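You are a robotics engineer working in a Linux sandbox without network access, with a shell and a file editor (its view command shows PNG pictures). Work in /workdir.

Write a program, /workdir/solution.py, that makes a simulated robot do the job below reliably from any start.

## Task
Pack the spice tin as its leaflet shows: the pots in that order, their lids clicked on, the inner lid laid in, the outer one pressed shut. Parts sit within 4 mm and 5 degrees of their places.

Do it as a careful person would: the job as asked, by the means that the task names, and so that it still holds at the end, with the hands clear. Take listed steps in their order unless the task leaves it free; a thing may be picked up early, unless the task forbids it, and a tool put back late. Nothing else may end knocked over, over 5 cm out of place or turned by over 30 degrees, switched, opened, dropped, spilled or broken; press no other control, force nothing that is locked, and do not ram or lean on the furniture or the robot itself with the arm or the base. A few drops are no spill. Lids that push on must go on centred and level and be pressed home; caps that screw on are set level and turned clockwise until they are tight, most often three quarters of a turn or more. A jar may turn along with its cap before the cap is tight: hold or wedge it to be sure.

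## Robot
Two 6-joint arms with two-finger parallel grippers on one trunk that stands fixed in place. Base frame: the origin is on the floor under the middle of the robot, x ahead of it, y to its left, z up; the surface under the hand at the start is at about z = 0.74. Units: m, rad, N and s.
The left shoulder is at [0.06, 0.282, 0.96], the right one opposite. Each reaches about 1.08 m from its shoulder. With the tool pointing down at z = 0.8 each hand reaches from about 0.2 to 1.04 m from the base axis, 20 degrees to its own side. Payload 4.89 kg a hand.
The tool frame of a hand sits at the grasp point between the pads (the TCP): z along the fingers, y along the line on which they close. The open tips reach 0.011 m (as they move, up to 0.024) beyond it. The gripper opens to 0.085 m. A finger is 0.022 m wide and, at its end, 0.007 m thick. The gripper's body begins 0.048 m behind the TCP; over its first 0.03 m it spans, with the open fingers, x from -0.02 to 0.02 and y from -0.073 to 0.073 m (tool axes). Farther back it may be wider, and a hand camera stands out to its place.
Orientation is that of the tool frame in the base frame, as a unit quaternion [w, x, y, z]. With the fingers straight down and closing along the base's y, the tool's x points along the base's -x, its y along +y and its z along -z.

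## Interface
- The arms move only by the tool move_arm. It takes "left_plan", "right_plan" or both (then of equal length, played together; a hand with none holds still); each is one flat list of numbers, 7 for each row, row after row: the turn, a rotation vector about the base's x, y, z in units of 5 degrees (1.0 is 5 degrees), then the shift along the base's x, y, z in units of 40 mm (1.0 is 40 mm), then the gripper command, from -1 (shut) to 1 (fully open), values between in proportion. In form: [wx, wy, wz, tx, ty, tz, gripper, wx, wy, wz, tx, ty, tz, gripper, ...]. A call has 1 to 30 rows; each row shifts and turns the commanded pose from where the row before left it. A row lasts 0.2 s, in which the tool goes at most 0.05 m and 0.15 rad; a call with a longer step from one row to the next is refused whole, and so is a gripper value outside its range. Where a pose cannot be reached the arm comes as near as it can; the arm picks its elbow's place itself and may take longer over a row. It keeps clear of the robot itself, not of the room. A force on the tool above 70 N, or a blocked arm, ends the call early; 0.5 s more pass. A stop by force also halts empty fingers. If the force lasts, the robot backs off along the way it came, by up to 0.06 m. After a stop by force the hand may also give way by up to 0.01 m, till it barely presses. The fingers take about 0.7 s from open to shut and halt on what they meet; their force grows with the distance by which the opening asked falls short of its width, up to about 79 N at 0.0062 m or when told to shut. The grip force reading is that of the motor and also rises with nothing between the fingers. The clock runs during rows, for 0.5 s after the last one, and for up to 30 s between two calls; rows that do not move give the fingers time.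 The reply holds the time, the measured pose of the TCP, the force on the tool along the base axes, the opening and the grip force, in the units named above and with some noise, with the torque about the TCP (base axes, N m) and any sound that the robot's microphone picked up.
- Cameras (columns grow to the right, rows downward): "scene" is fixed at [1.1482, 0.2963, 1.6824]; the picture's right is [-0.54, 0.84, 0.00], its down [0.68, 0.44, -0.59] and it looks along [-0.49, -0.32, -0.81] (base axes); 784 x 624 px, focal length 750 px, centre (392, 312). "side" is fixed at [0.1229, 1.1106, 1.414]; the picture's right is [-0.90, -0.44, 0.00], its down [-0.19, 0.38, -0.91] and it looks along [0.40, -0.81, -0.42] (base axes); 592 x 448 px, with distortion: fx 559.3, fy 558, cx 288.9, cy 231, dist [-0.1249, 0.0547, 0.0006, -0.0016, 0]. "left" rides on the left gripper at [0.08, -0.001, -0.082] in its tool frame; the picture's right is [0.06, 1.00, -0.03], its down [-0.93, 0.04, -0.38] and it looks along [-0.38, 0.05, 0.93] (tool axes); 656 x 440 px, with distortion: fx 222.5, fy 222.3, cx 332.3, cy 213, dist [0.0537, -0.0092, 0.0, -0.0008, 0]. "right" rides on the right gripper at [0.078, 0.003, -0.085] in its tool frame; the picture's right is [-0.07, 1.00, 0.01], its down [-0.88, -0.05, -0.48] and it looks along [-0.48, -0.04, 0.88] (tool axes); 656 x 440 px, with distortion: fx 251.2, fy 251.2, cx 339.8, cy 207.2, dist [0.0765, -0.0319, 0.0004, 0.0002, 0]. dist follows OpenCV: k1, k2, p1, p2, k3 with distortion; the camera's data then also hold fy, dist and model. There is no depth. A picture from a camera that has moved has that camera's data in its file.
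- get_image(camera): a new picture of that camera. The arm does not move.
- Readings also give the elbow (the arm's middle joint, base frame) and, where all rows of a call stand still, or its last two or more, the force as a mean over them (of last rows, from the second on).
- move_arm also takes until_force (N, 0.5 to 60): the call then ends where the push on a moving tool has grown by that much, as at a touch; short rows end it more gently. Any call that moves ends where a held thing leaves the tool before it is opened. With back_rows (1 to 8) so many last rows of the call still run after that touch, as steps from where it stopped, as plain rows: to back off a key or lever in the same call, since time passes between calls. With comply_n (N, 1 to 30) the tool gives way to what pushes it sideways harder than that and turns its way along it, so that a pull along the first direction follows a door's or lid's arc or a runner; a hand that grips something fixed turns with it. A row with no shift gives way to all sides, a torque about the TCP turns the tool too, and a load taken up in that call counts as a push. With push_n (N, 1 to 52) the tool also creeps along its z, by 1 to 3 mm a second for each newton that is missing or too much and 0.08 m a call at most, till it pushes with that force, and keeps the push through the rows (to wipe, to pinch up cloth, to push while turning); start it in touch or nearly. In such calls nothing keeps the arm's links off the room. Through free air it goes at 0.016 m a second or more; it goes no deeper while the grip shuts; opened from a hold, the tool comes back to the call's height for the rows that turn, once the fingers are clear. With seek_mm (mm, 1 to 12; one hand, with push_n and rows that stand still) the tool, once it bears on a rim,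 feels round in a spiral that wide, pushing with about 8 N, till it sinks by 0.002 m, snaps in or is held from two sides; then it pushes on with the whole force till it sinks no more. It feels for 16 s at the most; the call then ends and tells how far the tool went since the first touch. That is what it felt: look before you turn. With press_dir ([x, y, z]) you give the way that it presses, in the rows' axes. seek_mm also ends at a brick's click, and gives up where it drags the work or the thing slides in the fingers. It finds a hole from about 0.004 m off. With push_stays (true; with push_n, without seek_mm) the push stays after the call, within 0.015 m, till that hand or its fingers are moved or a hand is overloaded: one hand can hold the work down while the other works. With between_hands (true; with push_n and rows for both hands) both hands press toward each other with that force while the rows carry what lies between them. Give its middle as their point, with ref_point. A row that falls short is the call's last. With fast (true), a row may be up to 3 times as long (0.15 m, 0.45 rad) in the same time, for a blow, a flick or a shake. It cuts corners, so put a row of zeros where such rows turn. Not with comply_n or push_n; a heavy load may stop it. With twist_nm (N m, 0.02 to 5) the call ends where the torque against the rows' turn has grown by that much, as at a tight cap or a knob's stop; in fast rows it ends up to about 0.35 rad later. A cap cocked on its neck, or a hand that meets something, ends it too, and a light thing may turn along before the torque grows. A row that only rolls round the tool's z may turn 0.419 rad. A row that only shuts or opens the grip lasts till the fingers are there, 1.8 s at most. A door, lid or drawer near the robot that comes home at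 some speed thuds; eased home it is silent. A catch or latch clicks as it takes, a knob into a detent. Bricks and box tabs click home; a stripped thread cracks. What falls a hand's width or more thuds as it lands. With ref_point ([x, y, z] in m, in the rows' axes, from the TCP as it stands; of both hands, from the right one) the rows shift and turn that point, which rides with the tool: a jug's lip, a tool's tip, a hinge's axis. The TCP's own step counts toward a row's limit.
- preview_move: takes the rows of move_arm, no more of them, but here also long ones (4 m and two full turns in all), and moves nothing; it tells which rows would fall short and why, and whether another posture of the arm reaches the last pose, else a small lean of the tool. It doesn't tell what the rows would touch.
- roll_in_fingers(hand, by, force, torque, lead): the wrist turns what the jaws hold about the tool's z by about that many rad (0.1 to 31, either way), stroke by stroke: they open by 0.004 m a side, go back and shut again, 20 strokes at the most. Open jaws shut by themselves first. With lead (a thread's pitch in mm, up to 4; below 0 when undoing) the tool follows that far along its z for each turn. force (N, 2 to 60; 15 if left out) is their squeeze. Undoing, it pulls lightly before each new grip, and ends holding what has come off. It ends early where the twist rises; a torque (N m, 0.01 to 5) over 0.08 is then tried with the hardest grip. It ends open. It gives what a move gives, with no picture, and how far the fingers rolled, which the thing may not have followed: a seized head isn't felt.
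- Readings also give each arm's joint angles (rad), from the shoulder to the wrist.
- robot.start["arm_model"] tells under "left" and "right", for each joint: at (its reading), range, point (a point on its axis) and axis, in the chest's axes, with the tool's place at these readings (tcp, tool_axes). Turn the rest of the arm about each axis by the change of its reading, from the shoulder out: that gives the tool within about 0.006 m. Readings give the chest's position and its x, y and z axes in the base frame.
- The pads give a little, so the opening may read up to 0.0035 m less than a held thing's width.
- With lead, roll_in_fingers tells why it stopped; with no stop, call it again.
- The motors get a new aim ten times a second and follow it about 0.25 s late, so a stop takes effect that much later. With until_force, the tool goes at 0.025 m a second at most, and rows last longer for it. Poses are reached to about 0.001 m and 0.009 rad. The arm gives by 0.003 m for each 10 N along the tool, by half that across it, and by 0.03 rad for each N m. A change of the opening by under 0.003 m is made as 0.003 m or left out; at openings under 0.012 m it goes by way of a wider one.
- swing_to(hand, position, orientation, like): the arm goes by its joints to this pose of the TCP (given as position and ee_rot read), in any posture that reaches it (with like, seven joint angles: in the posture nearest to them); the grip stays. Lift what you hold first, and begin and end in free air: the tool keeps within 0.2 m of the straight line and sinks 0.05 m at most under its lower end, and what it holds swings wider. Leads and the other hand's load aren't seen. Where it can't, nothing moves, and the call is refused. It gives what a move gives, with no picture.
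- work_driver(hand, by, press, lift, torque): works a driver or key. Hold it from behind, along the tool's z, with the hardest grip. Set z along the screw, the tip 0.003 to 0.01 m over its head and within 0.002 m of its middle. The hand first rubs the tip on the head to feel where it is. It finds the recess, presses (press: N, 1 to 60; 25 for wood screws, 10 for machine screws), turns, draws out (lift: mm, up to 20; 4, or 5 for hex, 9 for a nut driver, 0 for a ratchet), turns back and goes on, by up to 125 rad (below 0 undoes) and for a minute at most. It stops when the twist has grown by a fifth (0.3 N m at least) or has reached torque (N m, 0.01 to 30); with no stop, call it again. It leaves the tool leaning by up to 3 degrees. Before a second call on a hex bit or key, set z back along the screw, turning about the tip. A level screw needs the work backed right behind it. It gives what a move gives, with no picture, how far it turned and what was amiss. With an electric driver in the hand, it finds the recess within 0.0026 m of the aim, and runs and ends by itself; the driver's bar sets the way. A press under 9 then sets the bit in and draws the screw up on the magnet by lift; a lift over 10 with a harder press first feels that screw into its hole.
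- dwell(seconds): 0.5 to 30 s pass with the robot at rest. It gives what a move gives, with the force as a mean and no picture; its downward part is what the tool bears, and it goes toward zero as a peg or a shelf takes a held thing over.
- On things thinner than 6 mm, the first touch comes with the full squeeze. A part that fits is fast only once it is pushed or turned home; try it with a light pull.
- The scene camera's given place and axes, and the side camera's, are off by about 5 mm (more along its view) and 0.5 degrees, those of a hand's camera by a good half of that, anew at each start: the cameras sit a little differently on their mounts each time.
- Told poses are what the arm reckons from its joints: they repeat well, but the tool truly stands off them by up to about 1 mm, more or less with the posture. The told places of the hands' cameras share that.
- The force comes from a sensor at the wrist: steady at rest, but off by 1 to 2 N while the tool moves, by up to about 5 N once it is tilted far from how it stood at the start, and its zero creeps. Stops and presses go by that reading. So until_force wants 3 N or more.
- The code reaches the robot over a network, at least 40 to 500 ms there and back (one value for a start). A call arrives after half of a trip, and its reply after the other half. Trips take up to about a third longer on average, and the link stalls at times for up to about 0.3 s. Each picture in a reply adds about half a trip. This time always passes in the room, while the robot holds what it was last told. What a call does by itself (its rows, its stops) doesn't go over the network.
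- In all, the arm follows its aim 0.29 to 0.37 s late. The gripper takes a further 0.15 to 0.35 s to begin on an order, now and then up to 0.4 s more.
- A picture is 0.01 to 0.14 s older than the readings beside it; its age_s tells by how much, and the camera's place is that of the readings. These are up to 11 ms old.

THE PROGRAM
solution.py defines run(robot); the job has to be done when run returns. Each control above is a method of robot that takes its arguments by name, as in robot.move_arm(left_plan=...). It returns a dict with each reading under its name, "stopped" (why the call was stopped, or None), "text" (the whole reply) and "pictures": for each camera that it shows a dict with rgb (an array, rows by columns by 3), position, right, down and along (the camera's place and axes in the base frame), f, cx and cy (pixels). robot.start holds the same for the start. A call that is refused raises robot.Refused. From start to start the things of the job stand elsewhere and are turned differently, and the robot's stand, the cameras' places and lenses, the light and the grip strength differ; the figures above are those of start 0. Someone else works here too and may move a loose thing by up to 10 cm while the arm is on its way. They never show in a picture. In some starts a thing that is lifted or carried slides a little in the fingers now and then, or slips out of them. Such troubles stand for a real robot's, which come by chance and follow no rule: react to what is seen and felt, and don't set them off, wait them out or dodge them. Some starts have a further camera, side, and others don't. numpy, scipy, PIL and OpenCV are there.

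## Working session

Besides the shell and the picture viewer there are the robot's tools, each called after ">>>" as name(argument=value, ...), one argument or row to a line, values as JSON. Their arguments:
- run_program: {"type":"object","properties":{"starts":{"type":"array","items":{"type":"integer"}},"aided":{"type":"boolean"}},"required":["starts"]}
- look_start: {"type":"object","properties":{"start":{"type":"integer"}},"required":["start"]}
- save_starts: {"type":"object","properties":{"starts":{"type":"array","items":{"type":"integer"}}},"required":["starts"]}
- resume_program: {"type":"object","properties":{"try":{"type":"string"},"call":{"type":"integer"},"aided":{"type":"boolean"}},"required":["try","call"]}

Start 0 reads:
time: 0.0
left_position: [0.683, 0.2847, 1.0041]
left_ee_rot: [0.0, 0.0, 1.0, 0.0]
left_contact_force: [0.0, 0.0, 0.0]
left_moment: [0.0, 0.0, 0.0]
left_finger_gap: 0.0851
left_finger_force: 0.0
left_joint angles: [0.002, 0.354, 0.0, 1.506, 1.862, 1.571, 0.002]
left_elbow: [0.208, 0.4129, 1.3588]
right_position: [0.5614, -0.2765, 1.1084]
right_ee_rot: [0.0, 0.0, 1.0, 0.0]
right_contact_force: [0.0, 0.0, 0.0]
right_moment: [0.0, 0.0, 0.0]
right_finger_gap: 0.0851
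right_finger_force: 0.1
right_joint angles: [0.019, 0.031, 0.0, 1.627, 1.658, 1.571, 0.019]
right_elbow: [0.0729, -0.4131, 1.3849]
chest position: [-0.0001, -0.0001, 0.9599]
chest axes: [[1.0, 0.0, 0.0], [0.0, 1.0, 0.0], [0.0, 0.0, 1.0]]
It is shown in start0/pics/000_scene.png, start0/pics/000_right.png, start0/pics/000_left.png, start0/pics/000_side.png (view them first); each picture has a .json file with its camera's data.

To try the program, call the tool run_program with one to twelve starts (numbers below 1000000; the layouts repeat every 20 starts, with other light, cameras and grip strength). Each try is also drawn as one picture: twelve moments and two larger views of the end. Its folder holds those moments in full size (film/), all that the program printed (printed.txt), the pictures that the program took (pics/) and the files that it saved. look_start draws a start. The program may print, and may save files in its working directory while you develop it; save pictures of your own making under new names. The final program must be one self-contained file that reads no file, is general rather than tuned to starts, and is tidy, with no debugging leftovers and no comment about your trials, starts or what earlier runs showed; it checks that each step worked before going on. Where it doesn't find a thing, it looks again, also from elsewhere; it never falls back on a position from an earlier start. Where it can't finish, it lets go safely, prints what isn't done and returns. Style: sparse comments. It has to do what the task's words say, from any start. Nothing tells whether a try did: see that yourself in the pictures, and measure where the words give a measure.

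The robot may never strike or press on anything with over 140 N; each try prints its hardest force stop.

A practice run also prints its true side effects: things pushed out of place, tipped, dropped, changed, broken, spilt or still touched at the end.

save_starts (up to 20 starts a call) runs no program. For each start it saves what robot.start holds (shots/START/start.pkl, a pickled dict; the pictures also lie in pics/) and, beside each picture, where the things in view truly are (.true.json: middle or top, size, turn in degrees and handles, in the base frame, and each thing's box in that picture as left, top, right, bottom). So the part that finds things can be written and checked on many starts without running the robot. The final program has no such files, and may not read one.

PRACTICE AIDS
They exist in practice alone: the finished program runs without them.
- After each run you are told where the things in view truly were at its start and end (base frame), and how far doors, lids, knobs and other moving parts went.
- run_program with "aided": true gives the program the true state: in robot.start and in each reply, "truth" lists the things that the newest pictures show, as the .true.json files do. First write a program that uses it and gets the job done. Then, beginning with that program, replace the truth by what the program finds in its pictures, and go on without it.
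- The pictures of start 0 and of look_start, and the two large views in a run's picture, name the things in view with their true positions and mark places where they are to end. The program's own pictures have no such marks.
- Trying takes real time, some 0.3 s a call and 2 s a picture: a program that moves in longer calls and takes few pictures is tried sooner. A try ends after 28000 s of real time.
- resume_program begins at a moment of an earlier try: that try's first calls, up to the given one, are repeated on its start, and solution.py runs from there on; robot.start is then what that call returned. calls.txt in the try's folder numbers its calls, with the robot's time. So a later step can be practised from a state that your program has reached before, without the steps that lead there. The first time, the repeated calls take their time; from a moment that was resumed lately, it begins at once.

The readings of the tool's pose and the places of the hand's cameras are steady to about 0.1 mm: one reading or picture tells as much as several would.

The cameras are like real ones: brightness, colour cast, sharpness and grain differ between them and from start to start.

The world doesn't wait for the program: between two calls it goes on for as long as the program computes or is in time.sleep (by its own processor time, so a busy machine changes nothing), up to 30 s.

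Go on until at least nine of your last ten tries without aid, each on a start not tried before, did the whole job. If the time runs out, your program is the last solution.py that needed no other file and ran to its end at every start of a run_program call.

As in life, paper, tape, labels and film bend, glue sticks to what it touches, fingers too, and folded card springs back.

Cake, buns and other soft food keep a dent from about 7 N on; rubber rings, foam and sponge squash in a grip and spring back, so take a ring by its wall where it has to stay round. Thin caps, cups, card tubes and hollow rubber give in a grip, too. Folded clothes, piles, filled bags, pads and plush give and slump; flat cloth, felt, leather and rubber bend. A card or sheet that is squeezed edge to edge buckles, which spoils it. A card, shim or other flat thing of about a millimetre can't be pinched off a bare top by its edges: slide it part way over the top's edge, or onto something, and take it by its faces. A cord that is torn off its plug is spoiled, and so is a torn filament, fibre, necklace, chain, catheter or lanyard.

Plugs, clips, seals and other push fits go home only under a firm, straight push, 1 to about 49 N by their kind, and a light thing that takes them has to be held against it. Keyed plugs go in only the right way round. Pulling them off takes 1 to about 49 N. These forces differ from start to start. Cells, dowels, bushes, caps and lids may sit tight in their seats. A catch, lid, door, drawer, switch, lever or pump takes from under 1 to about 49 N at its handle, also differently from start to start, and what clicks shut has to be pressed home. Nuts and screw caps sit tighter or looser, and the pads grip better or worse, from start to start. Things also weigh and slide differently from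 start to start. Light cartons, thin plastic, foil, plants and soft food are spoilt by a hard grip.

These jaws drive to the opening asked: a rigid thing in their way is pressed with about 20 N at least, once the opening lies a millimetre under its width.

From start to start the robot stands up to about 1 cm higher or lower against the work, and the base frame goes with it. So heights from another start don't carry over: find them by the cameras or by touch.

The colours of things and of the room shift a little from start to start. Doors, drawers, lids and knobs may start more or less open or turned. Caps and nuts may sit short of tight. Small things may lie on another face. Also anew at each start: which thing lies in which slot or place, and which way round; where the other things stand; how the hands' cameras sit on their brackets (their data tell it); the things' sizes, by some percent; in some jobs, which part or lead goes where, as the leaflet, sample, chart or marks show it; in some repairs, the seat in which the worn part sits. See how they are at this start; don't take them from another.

```bash
cd /workdir; ls -laR . | head -50; cat start0/pics/*.json; nproc; free -g; python3 -V
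```

```text
.:
total 16
drwxr-xr-x  4 agent agent 4096 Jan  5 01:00 .
drwxr-xr-x 22 root  root  4096 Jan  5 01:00 ..
drwxr-xr-x  2 agent agent 4096 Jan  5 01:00 pics
drwxr-xr-x  3 agent agent 4096 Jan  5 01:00 start0

./pics:
total 8
drwxr-xr-x 2 agent agent 4096 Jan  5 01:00 .
drwxr-xr-x 4 agent agent 4096 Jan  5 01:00 ..

./start0:
total 12
drwxr-xr-x 3 agent agent 4096 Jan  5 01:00 .
drwxr-xr-x 4 agent agent 4096 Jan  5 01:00 ..
drwxr-xr-x 2 agent agent 4096 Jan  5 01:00 pics

./start0/pics:
total 1740
drwxr-xr-x 2 agent agent   4096 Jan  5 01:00 .
drwxr-xr-x 3 agent agent   4096 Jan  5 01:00 ..
-rw-r--r-- 1 agent agent    274 Jan  1  1970 000_left.json
-rw-r--r-- 1 agent agent 361111 Jan  1  1970 000_left.png
-rw-r--r-- 1 agent agent    279 Jan  1  1970 000_right.json
-rw-r--r-- 1 agent agent 357017 Jan  1  1970 000_right.png
-rw-r--r-- 1 agent agent    198 Jan  1  1970 000_scene.json
-rw-r--r-- 1 agent agent 680643 Jan  1  1970 000_scene.png
-rw-r--r-- 1 agent agent    276 Jan  1  1970 000_side.json
-rw-r--r-- 1 agent agent 347617 Jan  1  1970 000_side.png
{"position": [0.6026, 0.2831, 1.0849], "right": [-0.0594, 0.9978, 0.0286], "down": [0.9247, 0.0441, 0.3782], "along": [0.3761, 0.0489, -0.9253], "f": 222.5, "cx": 332.3, "cy": 213.0, "fy": 222.3, "dist": [0.0537, -0.0092, 0.0, -0.0008, 0], "model": "radial", "age_s": 0.071}{"position": [0.4831, -0.2731, 1.1929], "right": [0.0684, 0.9975, -0.0144], "down": [0.8743, -0.0529, 0.4824], "along": [0.4805, -0.0456, -0.8758], "f": 251.2, "cx": 339.8, "cy": 207.2, "fy": 251.2, "dist": [0.0765, -0.0319, 0.0004, 0.0002, 0], "model": "radial", "age_s": 0.094}{"position": [1.1482, 0.2963, 1.6824], "right": [-0.5403, 0.8415, 0.0], "down": [0.6809, 0.4372, -0.5876], "along": [-0.4945, -0.3175, -0.8091], "f": 750.2, "cx": 392.0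, "cy": 312.0, "age_s": 0.078}{"position": [0.1229, 1.1106, 1.414], "right": [-0.8958, -0.4444, 0.0], "down": [-0.1888, 0.3807, -0.9052], "along": [0.4023, -0.811, -0.4249], "f": 559.3, "cx": 288.9, "cy": 231.0, "fy": 558.0, "dist": [-0.1249, 0.0547, 0.0006, -0.0016, 0], "model": "radial", "age_s": 0.083}2
               total        used        free      shared  buff/cache   available
Mem:               3           0           3           0           0           3
Swap:              0           0           0
Python 3.13.15
```

View /workdir/start0/pics/000_scene.png

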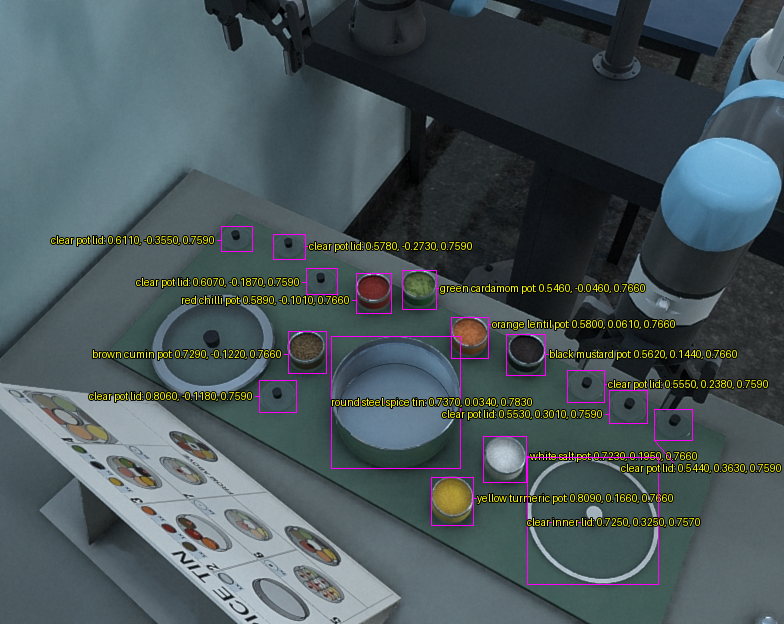

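View /workdir/start0/pics/000_right.png

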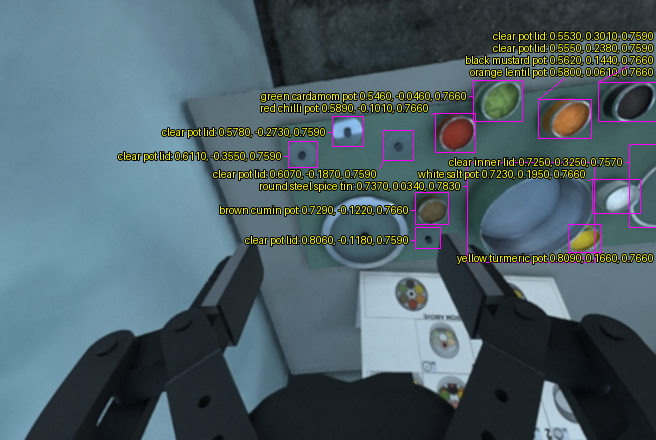

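View /workdir/start0/pics/000_left.png

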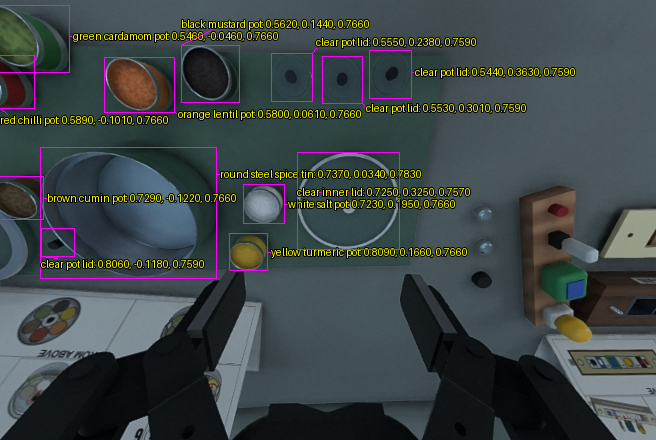

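View /workdir/start0/pics/000_side.png

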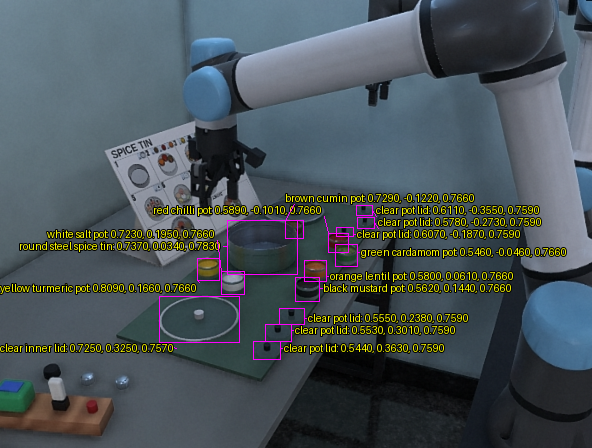

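>>> save_starts(
  starts=[0,1,2,3,4,5,6,7,8,9,10,11,12,13,14,15,16,17,18,19],
)

```text
shots/0: start.pkl, pics/000_scene.true.json, pics/000_right.true.json, pics/000_left.true.json, pics/000_side.true.json
shots/1: start.pkl, pics/000_scene.true.json, pics/000_right.true.json, pics/000_left.true.json, pics/000_side.true.json
shots/2: start.pkl, pics/000_scene.true.json, pics/000_right.true.json, pics/000_left.true.json, pics/000_side.true.json
shots/3: start.pkl, pics/000_scene.true.json, pics/000_right.true.json, pics/000_left.true.json, pics/000_side.true.json
shots/4: start.pkl, pics/000_scene.true.json, pics/000_right.true.json, pics/000_left.true.json, pics/000_side.true.json
shots/5: start.pkl, pics/000_scene.true.json, pics/000_right.true.json, pics/000_left.true.json, pics/000_side.true.json
shots/6: start.pkl, pics/000_scene.true.json, pics/000_right.true.json, pics/000_left.true.json, pics/000_side.true.json
shots/7: start.pkl, pics/000_scene.true.json, pics/000_right.true.json, pics/000_left.true.json, pics/000_side.true.json
shots/8: start.pkl, pics/000_scene.true.json, pics/000_right.true.json, pics/000_left.true.json, pics/000_side.true.json
shots/9: start.pkl, pics/000_scene.true.json, pics/000_right.true.json, pics/000_left.true.json, pics/000_side.true.json
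shots/10: start.pkl, pics/000_scene.true.json, pics/000_right.true.json, pics/000_left.true.json, pics/000_side.true.json
shots/11: start.pkl, pics/000_scene.true.json, pics/000_right.true.json, pics/000_left.true.json, pics/000_side.true.json
shots/12: start.pkl, pics/000_scene.true.json, pics/000_right.true.json, pics/000_left.true.json, pics/000_side.true.json
shots/13: start.pkl, pics/000_scene.true.json, pics/000_right.true.json, pics/000_left.true.json, pics/000_side.true.json
shots/14: start.pkl, pics/000_scene.true.json, pics/000_right.true.json, pics/000_left.true.json, pics/000_side.true.json
shots/15: start.pkl, pics/000_scene.true.json, pics/000_right.true.json, pics/000_left.true.json, pics/000_side.true.json
shots/16: start.pkl, pics/000_scene.true.json, pics/000_right.true.json, pics/000_left.true.json, pics/000_side.true.json
shots/17: start.pkl, pics/000_scene.true.json, pics/000_right.true.json, pics/000_left.true.json, pics/000_side.true.json
shots/18: start.pkl, pics/000_scene.true.json, pics/000_right.true.json, pics/000_left.true.json, pics/000_side.true.json
shots/19: start.pkl, pics/000_scene.true.json, pics/000_right.true.json, pics/000_left.true.json, pics/000_side.true.json
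```

>>> look_start(
  start=1,
)

```text
time: 0.0
left_position: [0.5455, 0.1281, 1.0173]
left_ee_rot: [0.0, 0.0, 1.0, 0.0]
left_contact_force: [0.0, 0.0, 0.0]
left_moment: [0.0, 0.0, 0.0]
left_finger_gap: 0.0851
left_finger_force: 0.0
left_joint angles: [0.302, 0.182, 0.0, 1.696, 1.878, 1.571, 0.302]
left_elbow: [0.1308, 0.3898, 1.3779]
right_position: [0.502, -0.2494, 1.0864]
right_ee_rot: [0.0, 0.0, 1.0, 0.0]
right_contact_force: [0.0, 0.0, 0.0]
right_moment: [0.0, 0.0, 0.0]
right_finger_gap: 0.0851
right_finger_force: 0.0
right_joint angles: [0.082, -0.079, 0.0, 1.791, 1.712, 1.571, 0.082]
right_elbow: [0.0261, -0.416, 1.384]
chest position: [-0.0001, -0.0001, 0.9601]
chest axes: [[1.0, 0.0, 0.0], [0.0, 1.0, 0.0], [0.0, 0.0, 1.0]]
pictures: runs/002_start1/pics/000_scene.png, runs/002_start1/pics/000_right.png, runs/002_start1/pics/000_left.png, runs/002_start1/pics/000_side.png
```

```bash
cd /workdir; ls -la shots/0 shots/0/pics; cat shots/0/pics/000_scene.true.json; python3 -c "
import pickle
d=pickle.load(open('shots/0/start.pkl','rb'))
for k,v in d.items():
    if k=='pictures':
        for c,p in v.items(): print(c,{a:(b if a!='rgb' else b.shape) for a,b in p.items()})
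    else: print(k,v)
"
```

```text
shots/0:
total 3920
drwxr-xr-x  3 agent agent    4096 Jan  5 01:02 .
drwxr-xr-x 22 agent agent    4096 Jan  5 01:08 ..
drwxr-xr-x  2 agent agent    4096 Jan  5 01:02 pics
-rw-r--r--  1 agent agent 4000513 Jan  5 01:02 start.pkl

shots/0/pics:
total 1712
drwxr-xr-x 2 agent agent   4096 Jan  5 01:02 .
drwxr-xr-x 3 agent agent   4096 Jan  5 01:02 ..
-rw-r--r-- 1 agent agent    274 Jan  1  1970 000_left.json
-rw-r--r-- 1 agent agent 349055 Jan  1  1970 000_left.png
-rw-r--r-- 1 agent agent   2755 Jan  1  1970 000_left.true.json
-rw-r--r-- 1 agent agent    279 Jan  1  1970 000_right.json
-rw-r--r-- 1 agent agent 336669 Jan  1  1970 000_right.png
-rw-r--r-- 1 agent agent   2824 Jan  1  1970 000_right.true.json
-rw-r--r-- 1 agent agent    198 Jan  1  1970 000_scene.json
-rw-r--r-- 1 agent agent 676209 Jan  1  1970 000_scene.png
-rw-r--r-- 1 agent agent   2858 Jan  1  1970 000_scene.true.json
-rw-r--r-- 1 agent agent    276 Jan  1  1970 000_side.json
-rw-r--r-- 1 agent agent 337240 Jan  1  1970 000_side.png
-rw-r--r-- 1 agent agent   2829 Jan  1  1970 000_side.true.json
{"time_s": 0.0, "things": [{"name": "round steel spice tin", "centre": [0.737, 0.034, 0.783], "size": [0.172, 0.172, 0.068], "yaw": 80.0, "tilt": 0, "foot_top_z": [0.749, 0.817], "box": [331, 336, 460, 468]}, {"name": "orange lentil pot", "centre": [0.58, 0.061, 0.766], "size": [0.052, 0.052, 0.033], "yaw": 93.0, "tilt": 0, "foot_top_z": [0.749, 0.783], "box": [451, 317, 488, 358]}, {"name": "red chilli pot", "centre": [0.589, -0.101, 0.766], "size": [0.052, 0.052, 0.033], "yaw": 93.0, "tilt": 0, "foot_top_z": [0.749, 0.783], "box": [356, 273, 391, 313]}, {"name": "brown cumin pot", "centre": [0.729, -0.122, 0.766], "size": [0.052, 0.052, 0.033], "yaw": 93.0, "tilt": 0, "foot_top_z":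 [0.749, 0.783], "box": [288, 331, 326, 373]}, {"name": "green cardamom pot", "centre": [0.546, -0.046, 0.766], "size": [0.052, 0.052, 0.033], "yaw": -140.0, "tilt": 0, "foot_top_z": [0.749, 0.783], "box": [402, 270, 436, 309]}, {"name": "black mustard pot", "centre": [0.562, 0.144, 0.766], "size": [0.052, 0.052, 0.033], "yaw": 76.0, "tilt": 0, "foot_top_z": [0.749, 0.783], "box": [506, 334, 545, 375]}, {"name": "yellow turmeric pot", "centre": [0.809, 0.166, 0.766], "size": [0.052, 0.052, 0.033], "yaw": -51.0, "tilt": 0, "foot_top_z": [0.749, 0.783], "box": [431, 477, 473, 525]}, {"name": "white salt pot", "centre": [0.723, 0.195, 0.766], "size": [0.052, 0.052, 0.033], "yaw": 137.0, "tilt": 0, "foot_top_z": [0.749, 0.783], "box": [483, 436, 526, 482]}, {"name": "clear inner lid", "centre": [0.725, 0.325, 0.757], "size": [0.164, 0.164, 0.015], "yaw": -1.0, "tilt": 0, "foot_top_z": [0.749, 0.764], "box": [527, 457, 658, 584]}, {"name": "clear pot lid", "centre": [0.806, -0.118, 0.759], "size": [0.051, 0.051, 0.019], "yaw": 1.0, "tilt": 0, "foot_top_z": [0.749, 0.769], "box": [259, 380, 296, 412]}, {"name": "clear pot lid", "centre": [0.555, 0.238, 0.759], "size": [0.051, 0.051, 0.019], "yaw": 150.0, "tilt": 0, "foot_top_z": [0.749, 0.769], "box": [567, 370, 604, 402]}, {"name": "clear pot lid", "centre": [0.607, -0.187, 0.759], "size": [0.051, 0.051, 0.019], "yaw": 18.0, "tilt": 0, "foot_top_z": [0.749, 0.769], "box": [306, 268, 337, 294]}, {"name": "clear pot lid", "centre": [0.553, 0.301, 0.759], "size": [0.051, 0.051, 0.019], "yaw": -48.0, "tilt": 0, "foot_top_z": [0.749, 0.769], "box": [609, 390, 647, 423]}, {"name": "clear pot lid", "centre": [0.578, -0.273, 0.759], "size": [0.051, 0.051, 0.019], "yaw": 1.0, "tilt": 0, "foot_top_z": [0.749, 0.769], "box": [273, 234,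 305, 259]}, {"name": "clear pot lid", "centre": [0.544, 0.363, 0.759], "size": [0.051, 0.051, 0.019], "yaw": -101.0, "tilt": 0, "foot_top_z": [0.749, 0.769], "box": [654, 409, 692, 440]}, {"name": "clear pot lid", "centre": [0.611, -0.355, 0.759], "size": [0.051, 0.051, 0.019], "yaw": -169.0, "tilt": 0, "foot_top_z": [0.749, 0.769], "box": [221, 226, 252, 251]}]}stopped None
text time: 0.0
left_position: [0.683, 0.2847, 1.0041]
left_ee_rot: [0.0, 0.0, 1.0, 0.0]
left_contact_force: [0.0, 0.0, 0.0]
left_moment: [0.0, 0.0, 0.0]
left_finger_gap: 0.0851
left_finger_force: 0.0
left_joint angles: [0.002, 0.354, 0.0, 1.506, 1.862, 1.571, 0.002]
left_elbow: [0.208, 0.4129, 1.3588]
right_position: [0.5614, -0.2765, 1.1084]
right_ee_rot: [0.0, 0.0, 1.0, 0.0]
right_contact_force: [0.0, 0.0, 0.0]
right_moment: [0.0, 0.0, 0.0]
right_finger_gap: 0.0851
right_finger_force: 0.1
right_joint angles: [0.019, 0.031, 0.0, 1.627, 1.658, 1.571, 0.019]
right_elbow: [0.0729, -0.4131, 1.3849]
chest position: [-0.0001, -0.0001, 0.9599]
chest axes: [[1.0, 0.0, 0.0], [0.0, 1.0, 0.0], [0.0, 0.0, 1.0]]
time 0.0
left_position [0.683, 0.2847, 1.0041]
left_ee_rot [0.0, 0.0, 1.0, 0.0]
left_contact_force [0.0, 0.0, 0.0]
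left_moment [0.0, 0.0, 0.0]
left_finger_gap 0.0851
left_finger_force 0.0
left_joint angles [0.002, 0.354, 0.0, 1.506, 1.862, 1.571, 0.002]
left_elbow [0.208, 0.4129, 1.3588]
right_position [0.5614, -0.2765, 1.1084]
right_ee_rot [0.0, 0.0, 1.0, 0.0]
right_contact_force [0.0, 0.0, 0.0]
right_moment [0.0, 0.0, 0.0]
right_finger_gap 0.0851
right_finger_force 0.1
right_joint angles [0.019, 0.031, 0.0, 1.627, 1.658, 1.571, 0.019]
right_elbow [0.0729, -0.4131, 1.3849]
chest position [-0.0001, -0.0001, 0.9599]
chest axes [[1.0, 0.0, 0.0], [0.0, 1.0, 0.0], [0.0, 0.0, 1.0]]
scene {'position': array([1.1482, 0.2963, 1.6824]), 'right': array([-0.5403,  0.8415,  0.    ]), 'down': array([ 0.6809,  0.4372, -0.5876]), 'along': array([-0.4945, -0.3175, -0.8091]), 'f': 750.2, 'cx': 392.0, 'cy': 312.0, 'age_s': 0.078, 'rgb': (624, 784, 3)}
right {'position': array([ 0.4831, -0.2731,  1.1929]), 'right': array([ 0.0684,  0.9975, -0.0144]), 'down': array([ 0.8743, -0.0529,  0.4824]), 'along': array([ 0.4805, -0.0456, -0.8758]), 'f': 251.2, 'cx': 339.8, 'cy': 207.2, 'fy': 251.2, 'dist': array([ 0.0765, -0.0319,  0.0004,  0.0002,  0.    ]), 'model': 'radial', 'age_s': 0.094, 'rgb': (440, 656, 3)}
left {'position': array([0.6026, 0.2831, 1.0849]), 'right': array([-0.0594,  0.9978,  0.0286]), 'down': array([0.9247, 0.0441, 0.3782]), 'along': array([ 0.3761,  0.0489, -0.9253]), 'f': 222.5, 'cx': 332.3, 'cy': 213.0, 'fy': 222.3, 'dist': array([ 0.0537, -0.0092,  0.    , -0.0008,  0.    ]), 'model': 'radial', 'age_s': 0.071, 'rgb': (440, 656, 3)}
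side {'position': array([0.1229, 1.1106, 1.414 ]), 'right': array([-0.8958, -0.4444,  0.    ]), 'down': array([-0.1888,  0.3807, -0.9052]), 'along': array([ 0.4023, -0.811 , -0.4249]), 'f': 559.3, 'cx': 288.9, 'cy': 231.0, 'fy': 558.0, 'dist': array([-0.1249,  0.0547,  0.0006, -0.0016,  0.    ]), 'model': 'radial', 'age_s': 0.083, 'rgb': (448, 592, 3)}
arm_model {'left': {'at': [0.00192, 0.35465, 0.0, 1.50692, 1.86192, 1.57045, 0.00157], 'range': [[-2.96706, 2.96706], [-1.65806, 1.95477], [0.0, 0.0], [0.03491, 2.86234], [-1.15192, 4.76475], [-2.96706, 2.96706], [-3.05433, 3.05433]], 'point': [[0.06, 0.42, 0.0], [0.0597, 0.282, 0.0], [0.0597, 0.282, 0.0], [0.2076, 0.4127, 0.3985], [0.5831, 0.412, 0.2861], [0.5829, 0.285, 0.2861], [0.6829, 0.2847, 0.1861]], 'axis': [[0.0, 0.0, -1.0], [0.002, 1.0, 0.0], [0.0, 0.0, 0.0], [0.002, 1.0, 0.0], [-0.002, -1.0, 0.0], [1.0, -0.002, 0.0002], [-0.0002, 0.0004, 1.0]], 'slides': [False, False, False, False, False, False, False], 'tcp': [0.6829, 0.2847, 0.0441], 'tool_axes': [[-1.0, 0.0005, -0.0002], [0.0005, 1.0, -0.0004], [0.0002, -0.0004, -1.0]]}, 'right': {'at': [0.0185, 0.03194, 0.0, 1.62647, 1.65824, 1.5708, 0.01868], 'range': [[-2.96706, 2.96706], [-1.65806, 1.95477], [0.0, 0.0], [0.03491, 2.86234], [-1.15192, 4.76475], [-2.96706, 2.96706], [-3.05433, 3.05433]], 'point': [[0.06, -0.42, 0.0], [0.0574, -0.282, 0.0], [0.0574, -0.282, 0.0], [0.0734, -0.4128, 0.4248], [0.4639, -0.4055, 0.3905], [0.4615, -0.2785, 0.3905], [0.5615, -0.2767, 0.2904]], 'axis': [[0.0, 0.0, 1.0], [-0.0186, 0.9998, 0.0], [0.0, 0.0, 0.0], [-0.0186, 0.9998, 0.0], [0.0186, -0.9998, 0.0], [-0.9998, -0.0186, 0.0002], [-0.0002, 0.0001, -1.0]], 'slides': [False, False, False, False, False, False, False], 'tcp': [0.5614, -0.2766, 0.1484], 'tool_axes': [[-1.0, 0.0001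, 0.0002], [0.0001, 1.0, 0.0001], [-0.0002, 0.0001, -1.0]]}}
```

View /workdir/runs/002_start1/pics/000_scene.png

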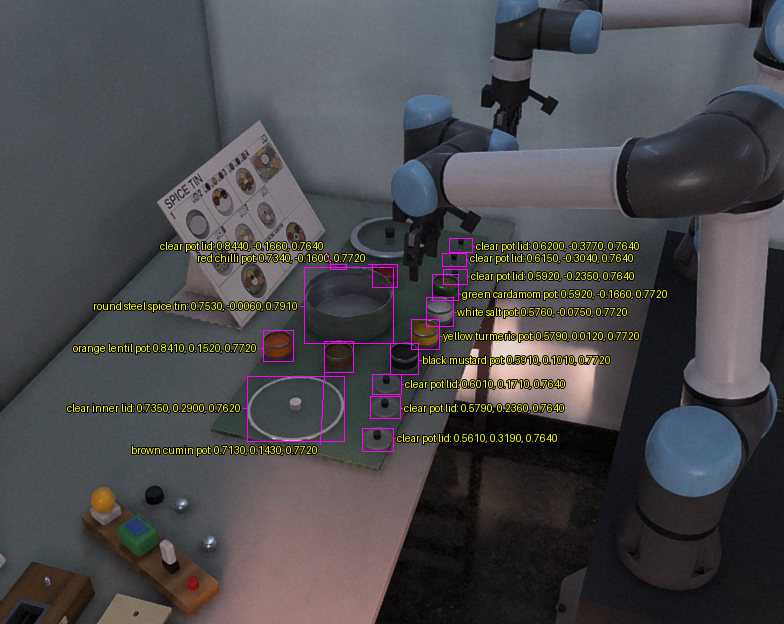

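```bash
cd /workdir; mkdir -p tmp; cat > tmp/mont.py <<'E'
import sys
from PIL import Image
def mont(files,cols,w,out):
    ims=[Image.open(f).convert('RGB') for f in files]
    h=int(w*ims[0].height/ims[0].width)
    rows=(len(ims)+cols-1)//cols
    M=Image.new('RGB',(cols*w,rows*h))
    for i,im in enumerate(ims):
        M.paste(im.resize((w,h),Image.LANCZOS),((i%cols)*w,(i//cols)*h))
    M.save(out)
if __name__=='__main__':
    mont(sys.argv[4:],int(sys.argv[2]),int(sys.argv[3]),sys.argv[1])
E
python3 tmp/mont.py tmp/m1.png 5 400 $(for i in $(seq 0 19); do echo shots/$i/pics/000_scene.png; done)
python3 - <<'E'
import json,pickle,numpy as np
for s in range(20):
    d=pickle.load(open(f'shots/{s}/start.pkl','rb'))
    th={}
    for c in d['pictures']:
        for t in json.load(open(f'shots/{s}/pics/000_{c}.true.json'))['things']:
            th[(t['name'],tuple(t['centre']))]=t
    print(s,len(th),list(d['pictures']),'scene',d['pictures']['scene']['position'],[ (d['pictures'][c]['f'],d['pictures'][c]['rgb'].shape[:2]) for c in ('scene','left','right')],d['left_position'],d['right_position'])
    seen=set()
    for t in th.values():
        k=t['name'] if not t['name'].endswith(' pot') else 'pot'
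        if k in seen: continue
        seen.add(k)
        print('    ',k,t['centre'],t['size'],t['foot_top_z'],t['yaw'],{a:b for a,b in t.items() if a not in('name','centre','size','foot_top_z','yaw','box','tilt')})
E
```

```text
0 16 ['scene', 'right', 'left', 'side'] scene [1.1482 0.2963 1.6824] [(750.2, (624, 784)), (222.5, (440, 656)), (251.2, (440, 656))] [0.683, 0.2847, 1.0041] [0.5614, -0.2765, 1.1084]
     round steel spice tin [0.737, 0.034, 0.783] [0.172, 0.172, 0.068] [0.749, 0.817] 80.0 {}
     pot [0.58, 0.061, 0.766] [0.052, 0.052, 0.033] [0.749, 0.783] 93.0 {}
     clear inner lid [0.725, 0.325, 0.757] [0.164, 0.164, 0.015] [0.749, 0.764] -1.0 {}
     clear pot lid [0.806, -0.118, 0.759] [0.051, 0.051, 0.019] [0.749, 0.769] 1.0 {}
1 16 ['scene', 'right', 'left', 'side'] scene [0.1447 1.3539 1.8223] [(857.2, (624, 784)), (225.9, (440, 656)), (254.9, (440, 656))] [0.5455, 0.1281, 1.0173] [0.502, -0.2494, 1.0864]
     round steel spice tin [0.753, -0.006, 0.791] [0.187, 0.187, 0.073] [0.754, 0.827] 92.0 {}
     pot [0.734, -0.16, 0.772] [0.056, 0.056, 0.036] [0.754, 0.79] -177.0 {}
     clear inner lid [0.735, 0.29, 0.762] [0.178, 0.178, 0.016] [0.754, 0.77] -142.0 {}
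     clear pot lid [0.844, -0.166, 0.764] [0.055, 0.055, 0.021] [0.754, 0.775] -41.0 {}
2 16 ['scene', 'right', 'left', 'side'] scene [0.095  0.2138 1.6609] [(688.3, (624, 784)), (241.4, (440, 656)), (216.8, (440, 656))] [0.5552, 0.0765, 1.0997] [0.5557, -0.4225, 1.0173]
     round steel spice tin [0.697, -0.14, 0.791] [0.175, 0.175, 0.069] [0.756, 0.825] 89.0 {}
     pot [0.524, -0.07, 0.773] [0.053, 0.053, 0.034] [0.756, 0.79] 133.0 {}
     clear inner lid [0.695, 0.18, 0.764] [0.166, 0.167, 0.015] [0.756, 0.771] 1.0 {}
     clear pot lid [0.737, -0.272, 0.766] [0.052, 0.052, 0.02] [0.756, 0.776] 98.0 {}
3 16 ['scene', 'right', 'left', 'side'] scene [ 0.9944 -0.4966  1.6836] [(565.4, (624, 784)), (255.6, (440, 656)), (249.5, (440, 656))] [0.6586, 0.1737, 1.0084] [0.518, -0.3651, 1.0465]
     round steel spice tin [0.724, -0.083, 0.785] [0.18, 0.18, 0.071] [0.75, 0.821] 86.0 {}
     pot [0.667, 0.043, 0.767] [0.054, 0.054, 0.035] [0.75, 0.785] 46.0 {}
     clear inner lid [0.727, 0.197, 0.758] [0.172, 0.172, 0.016] [0.75, 0.765] 147.0 {}
     clear pot lid [0.783, -0.241, 0.76] [0.053, 0.053, 0.02] [0.75, 0.77] 166.0 {}
4 16 ['scene', 'right', 'left', 'side'] scene [-0.0068  0.012   1.5006] [(314.0, (624, 784)), (241.6, (440, 656)), (249.7, (440, 656))] [0.6594, 0.4399, 1.0258] [0.5979, -0.1311, 1.0666]
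     round steel spice tin [0.735, 0.07, 0.785] [0.179, 0.179, 0.07] [0.75, 0.82] 91.0 {}
     pot [0.565, 0.11, 0.767] [0.054, 0.054, 0.035] [0.75, 0.784] 91.0 {}
     clear inner lid [0.75, 0.374, 0.757] [0.17, 0.17, 0.015] [0.75, 0.765] -113.0 {}
     clear pot lid [0.804, -0.049, 0.76] [0.053, 0.053, 0.02] [0.75, 0.77] -179.0 {}
5 16 ['scene', 'right', 'left', 'side'] scene [1.0435 0.6267 1.9093] [(857.2, (624, 784)), (232.9, (440, 656)), (237.9, (440, 656))] [0.5426, 0.1415, 0.9971] [0.6934, -0.301, 1.0475]
     round steel spice tin [0.681, -0.03, 0.779] [0.199, 0.199, 0.078] [0.74, 0.818] 102.0 {}
     pot [0.649, 0.116, 0.759] [0.06, 0.06, 0.039] [0.74, 0.778] 59.0 {}
     clear inner lid [0.702, 0.252, 0.748] [0.19, 0.19, 0.017] [0.74, 0.757] 100.0 {}
     clear pot lid [0.728, -0.178, 0.751] [0.059, 0.059, 0.023] [0.74, 0.762] -172.0 {}
6 16 ['scene', 'right', 'left', 'side'] scene [0.5039 0.77   1.3705] [(686.3, (624, 784)), (258.7, (440, 656)), (263.3, (440, 656))] [0.6128, 0.2036, 1.0276] [0.5815, -0.2647, 1.0492]
     round steel spice tin [0.771, -0.034, 0.776] [0.173, 0.173, 0.068] [0.742, 0.81] 91.0 {}
     pot [0.935, 0.158, 0.749] [0.052, 0.052, 0.034] [0.732, 0.766] 95.0 {}
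     clear inner lid [0.775, 0.275, 0.749] [0.165, 0.165, 0.015] [0.742, 0.757] 18.0 {}
     clear pot lid [0.829, -0.192, 0.752] [0.051, 0.051, 0.02] [0.742, 0.761] -86.0 {}
7 16 ['scene', 'right', 'left', 'side'] scene [0.988  0.2931 1.7074] [(704.3, (624, 784)), (255.6, (440, 656)), (273.3, (440, 656))] [0.5436, 0.1366, 1.0295] [0.6095, -0.4725, 1.1058]
     round steel spice tin [0.696, -0.123, 0.791] [0.19, 0.19, 0.075] [0.754, 0.828] 69.0 {}
     pot [0.512, -0.043, 0.772] [0.057, 0.057, 0.037] [0.754, 0.79] 135.0 {}
     clear inner lid [0.741, 0.195, 0.762] [0.181, 0.181, 0.016] [0.754, 0.77] 115.0 {}
     clear pot lid [0.727, -0.291, 0.764] [0.056, 0.056, 0.022] [0.754, 0.775] -52.0 {}
8 16 ['scene', 'right', 'left', 'side'] scene [1.1778 0.6049 1.4617] [(706.0, (624, 784)), (251.3, (440, 656)), (247.3, (440, 656))] [0.6028, 0.1332, 1.0125] [0.6022, -0.3601, 1.0507]
     round steel spice tin [0.848, -0.082, 0.779] [0.18, 0.18, 0.071] [0.744, 0.815] 102.0 {}
     pot [0.804, 0.067, 0.761] [0.054, 0.054, 0.035] [0.744, 0.779] -159.0 {}
     clear inner lid [0.881, 0.26, 0.752] [0.171, 0.172, 0.016] [0.744, 0.759] 9.0 {}
     clear pot lid [0.859, -0.245, 0.754] [0.053, 0.053, 0.02] [0.744, 0.764] 58.0 {}
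9 16 ['scene', 'right', 'left', 'side'] scene [0.0946 0.3605 1.7378] [(730.8, (624, 784)), (256.4, (440, 656)), (270.9, (440, 656))] [0.6139, 0.3366, 1.0735] [0.6432, -0.1999, 1.089]
     round steel spice tin [0.677, 0.048, 0.79] [0.192, 0.192, 0.075] [0.753, 0.828] 110.0 {}
     pot [0.645, 0.207, 0.771] [0.058, 0.058, 0.037] [0.753, 0.79] -105.0 {}
     clear inner lid [0.664, 0.338, 0.761] [0.182, 0.183, 0.017] [0.753, 0.769] -54.0 {}
     clear pot lid [0.766, -0.093, 0.764] [0.057, 0.057, 0.022] [0.753, 0.774] 18.0 {}
10 16 ['scene', 'right', 'left', 'side'] scene [0.8968 0.7519 1.5878] [(740.3, (624, 784)), (233.7, (440, 656)), (234.6, (440, 656))] [0.5277, 0.1881, 1.0931] [0.668, -0.2887, 1.0633]
     round steel spice tin [0.857, 0.074, 0.794] [0.184, 0.184, 0.072] [0.758, 0.83] 88.0 {}
     pot [0.777, 0.206, 0.775] [0.055, 0.055, 0.036] [0.758, 0.793] -158.0 {}
     clear inner lid [0.823, 0.383, 0.766] [0.175, 0.175, 0.016] [0.758, 0.773] 116.0 {}
     clear pot lid [0.927, -0.11, 0.768] [0.054, 0.054, 0.021] [0.758, 0.778] 120.0 {}
11 16 ['scene', 'right', 'left', 'side'] scene [0.3357 0.4172 1.703 ] [(600.4, (624, 784)), (257.7, (440, 656)), (250.7, (440, 656))] [0.7163, 0.3242, 1.0156] [0.6457, -0.3173, 1.0604]
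     round steel spice tin [0.776, 0.015, 0.782] [0.172, 0.172, 0.068] [0.748, 0.816] 79.0 {}
     pot [0.626, 0.048, 0.765] [0.052, 0.052, 0.033] [0.748, 0.781] 39.0 {}
     clear inner lid [0.797, 0.296, 0.755] [0.164, 0.164, 0.015] [0.748, 0.763] -8.0 {}
     clear pot lid [0.846, -0.156, 0.758] [0.051, 0.051, 0.02] [0.748, 0.767] -88.0 {}
12 16 ['scene', 'right', 'left', 'side'] scene [0.2044 0.6898 1.453 ] [(719.9, (624, 784)), (231.5, (440, 656)), (249.2, (440, 656))] [0.5964, 0.1292, 1.0792] [0.5858, -0.2734, 1.0935]
     round steel spice tin [0.658, -0.059, 0.788] [0.176, 0.176, 0.069] [0.753, 0.823] 78.0 {}
     pot [0.482, 0.009, 0.77] [0.053, 0.053, 0.034] [0.753, 0.787] -56.0 {}
     clear inner lid [0.663, 0.263, 0.761] [0.168, 0.168, 0.015] [0.753, 0.768] 144.0 {}
     clear pot lid [0.675, -0.195, 0.763] [0.052, 0.052, 0.02] [0.753, 0.773] 63.0 {}
13 16 ['scene', 'right', 'left', 'side'] scene [1.1282 0.3872 1.6633] [(723.2, (624, 784)), (201.9, (440, 656)), (244.3, (440, 656))] [0.5644, 0.1931, 1.0174] [0.6487, -0.3788, 1.0194]
     round steel spice tin [0.824, -0.018, 0.794] [0.188, 0.188, 0.074] [0.757, 0.831] 102.0 {}
     pot [0.591, 0.081, 0.771] [0.057, 0.057, 0.036] [0.745, 0.796] -83.0 {}
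     clear inner lid [0.798, 0.285, 0.765] [0.179, 0.179, 0.016] [0.757, 0.773] -75.0 {}
     clear pot lid [0.862, -0.169, 0.767] [0.056, 0.056, 0.021] [0.757, 0.778] -112.0 {}
14 16 ['scene', 'right', 'left', 'side'] scene [1.0391 0.3997 1.5687] [(675.5, (624, 784)), (263.0, (440, 656)), (241.0, (440, 656))] [0.5567, 0.0666, 1.0187] [0.6458, -0.3824, 1.0998]
     round steel spice tin [0.628, -0.096, 0.79] [0.177, 0.177, 0.07] [0.755, 0.825] -111.0 {}
     pot [0.665, 0.09, 0.772] [0.053, 0.053, 0.034] [0.755, 0.789] 18.0 {}
     clear inner lid [0.712, 0.211, 0.763] [0.168, 0.169, 0.015] [0.755, 0.77] -2.0 {}
     clear pot lid [0.697, -0.269, 0.765] [0.052, 0.052, 0.02] [0.755, 0.775] -84.0 {}
15 16 ['scene', 'right', 'left', 'side'] scene [0.6309 0.4725 1.6788] [(665.5, (624, 784)), (259.4, (440, 656)), (260.1, (440, 656))] [0.5743, 0.2131, 1.0219] [0.6307, -0.4168, 1.1045]
     round steel spice tin [0.768, -0.093, 0.783] [0.191, 0.191, 0.075] [0.745, 0.82] 85.0 {}
     pot [0.627, -0.194, 0.763] [0.058, 0.058, 0.037] [0.745, 0.782] 177.0 {}
     clear inner lid [0.834, 0.201, 0.753] [0.182, 0.182, 0.016] [0.745, 0.761] -131.0 {}
     clear pot lid [0.815, -0.284, 0.756] [0.057, 0.057, 0.022] [0.745, 0.767] 153.0 {}
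16 16 ['scene', 'right', 'left', 'side'] scene [0.6467 0.7451 1.4549] [(690.9, (624, 784)), (274.0, (440, 656)), (277.7, (440, 656))] [0.5352, 0.167, 1.0561] [0.6584, -0.3341, 1.0001]
     round steel spice tin [0.813, -0.04, 0.782] [0.175, 0.175, 0.069] [0.748, 0.816] 89.0 {}
     pot [0.636, 0.095, 0.764] [0.053, 0.053, 0.034] [0.748, 0.781] 159.0 {}
     clear inner lid [0.826, 0.307, 0.755] [0.166, 0.167, 0.015] [0.748, 0.763] 179.0 {}
     clear pot lid [0.871, -0.206, 0.757] [0.052, 0.052, 0.02] [0.748, 0.767] -111.0 {}
17 16 ['scene', 'right', 'left', 'side'] scene [0.0589 0.6328 1.441 ] [(857.2, (624, 784)), (221.7, (440, 656)), (248.0, (440, 656))] [0.6557, 0.2325, 1.0614] [0.5441, -0.252, 1.0192]
     round steel spice tin [0.669, 0.025, 0.782] [0.185, 0.185, 0.073] [0.745, 0.818] 102.0 {}
     pot [0.649, -0.108, 0.763] [0.056, 0.056, 0.036] [0.745, 0.781] -113.0 {}
     clear inner lid [0.687, 0.319, 0.753] [0.176, 0.177, 0.016] [0.745, 0.761] 131.0 {}
     clear pot lid [0.725, -0.107, 0.756] [0.055, 0.055, 0.021] [0.745, 0.766] 178.0 {}
18 16 ['scene', 'right', 'left', 'side'] scene [1.0363 0.7666 2.0026] [(857.2, (624, 784)), (215.0, (440, 656)), (223.0, (440, 656))] [0.5985, 0.2634, 1.1148] [0.5808, -0.2025, 1.1027]
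     round steel spice tin [0.747, 0.086, 0.79] [0.186, 0.186, 0.073] [0.753, 0.826] 113.0 {}
     pot [0.602, 0.087, 0.771] [0.056, 0.056, 0.036] [0.753, 0.789] 25.0 {}
     clear inner lid [0.747, 0.388, 0.761] [0.177, 0.177, 0.016] [0.753, 0.769] -131.0 {}
     clear pot lid [0.843, -0.098, 0.764] [0.055, 0.055, 0.021] [0.753, 0.774] -149.0 {}
19 16 ['scene', 'right', 'left', 'side'] scene [1.1037 0.4136 1.6072] [(788.6, (624, 784)), (240.1, (440, 656)), (253.6, (440, 656))] [0.6774, 0.3377, 1.0598] [0.5175, -0.2154, 1.0574]
     round steel spice tin [0.755, -0.046, 0.78] [0.177, 0.177, 0.07] [0.745, 0.815] 108.0 {}
     pot [0.69, -0.171, 0.763] [0.054, 0.054, 0.034] [0.745, 0.78] 88.0 {}
     clear inner lid [0.744, 0.287, 0.753] [0.169, 0.169, 0.015] [0.745, 0.761] 178.0 {}
     clear pot lid [0.81, -0.208, 0.755] [0.053, 0.053, 0.02] [0.745, 0.765] 27.0 {}
```

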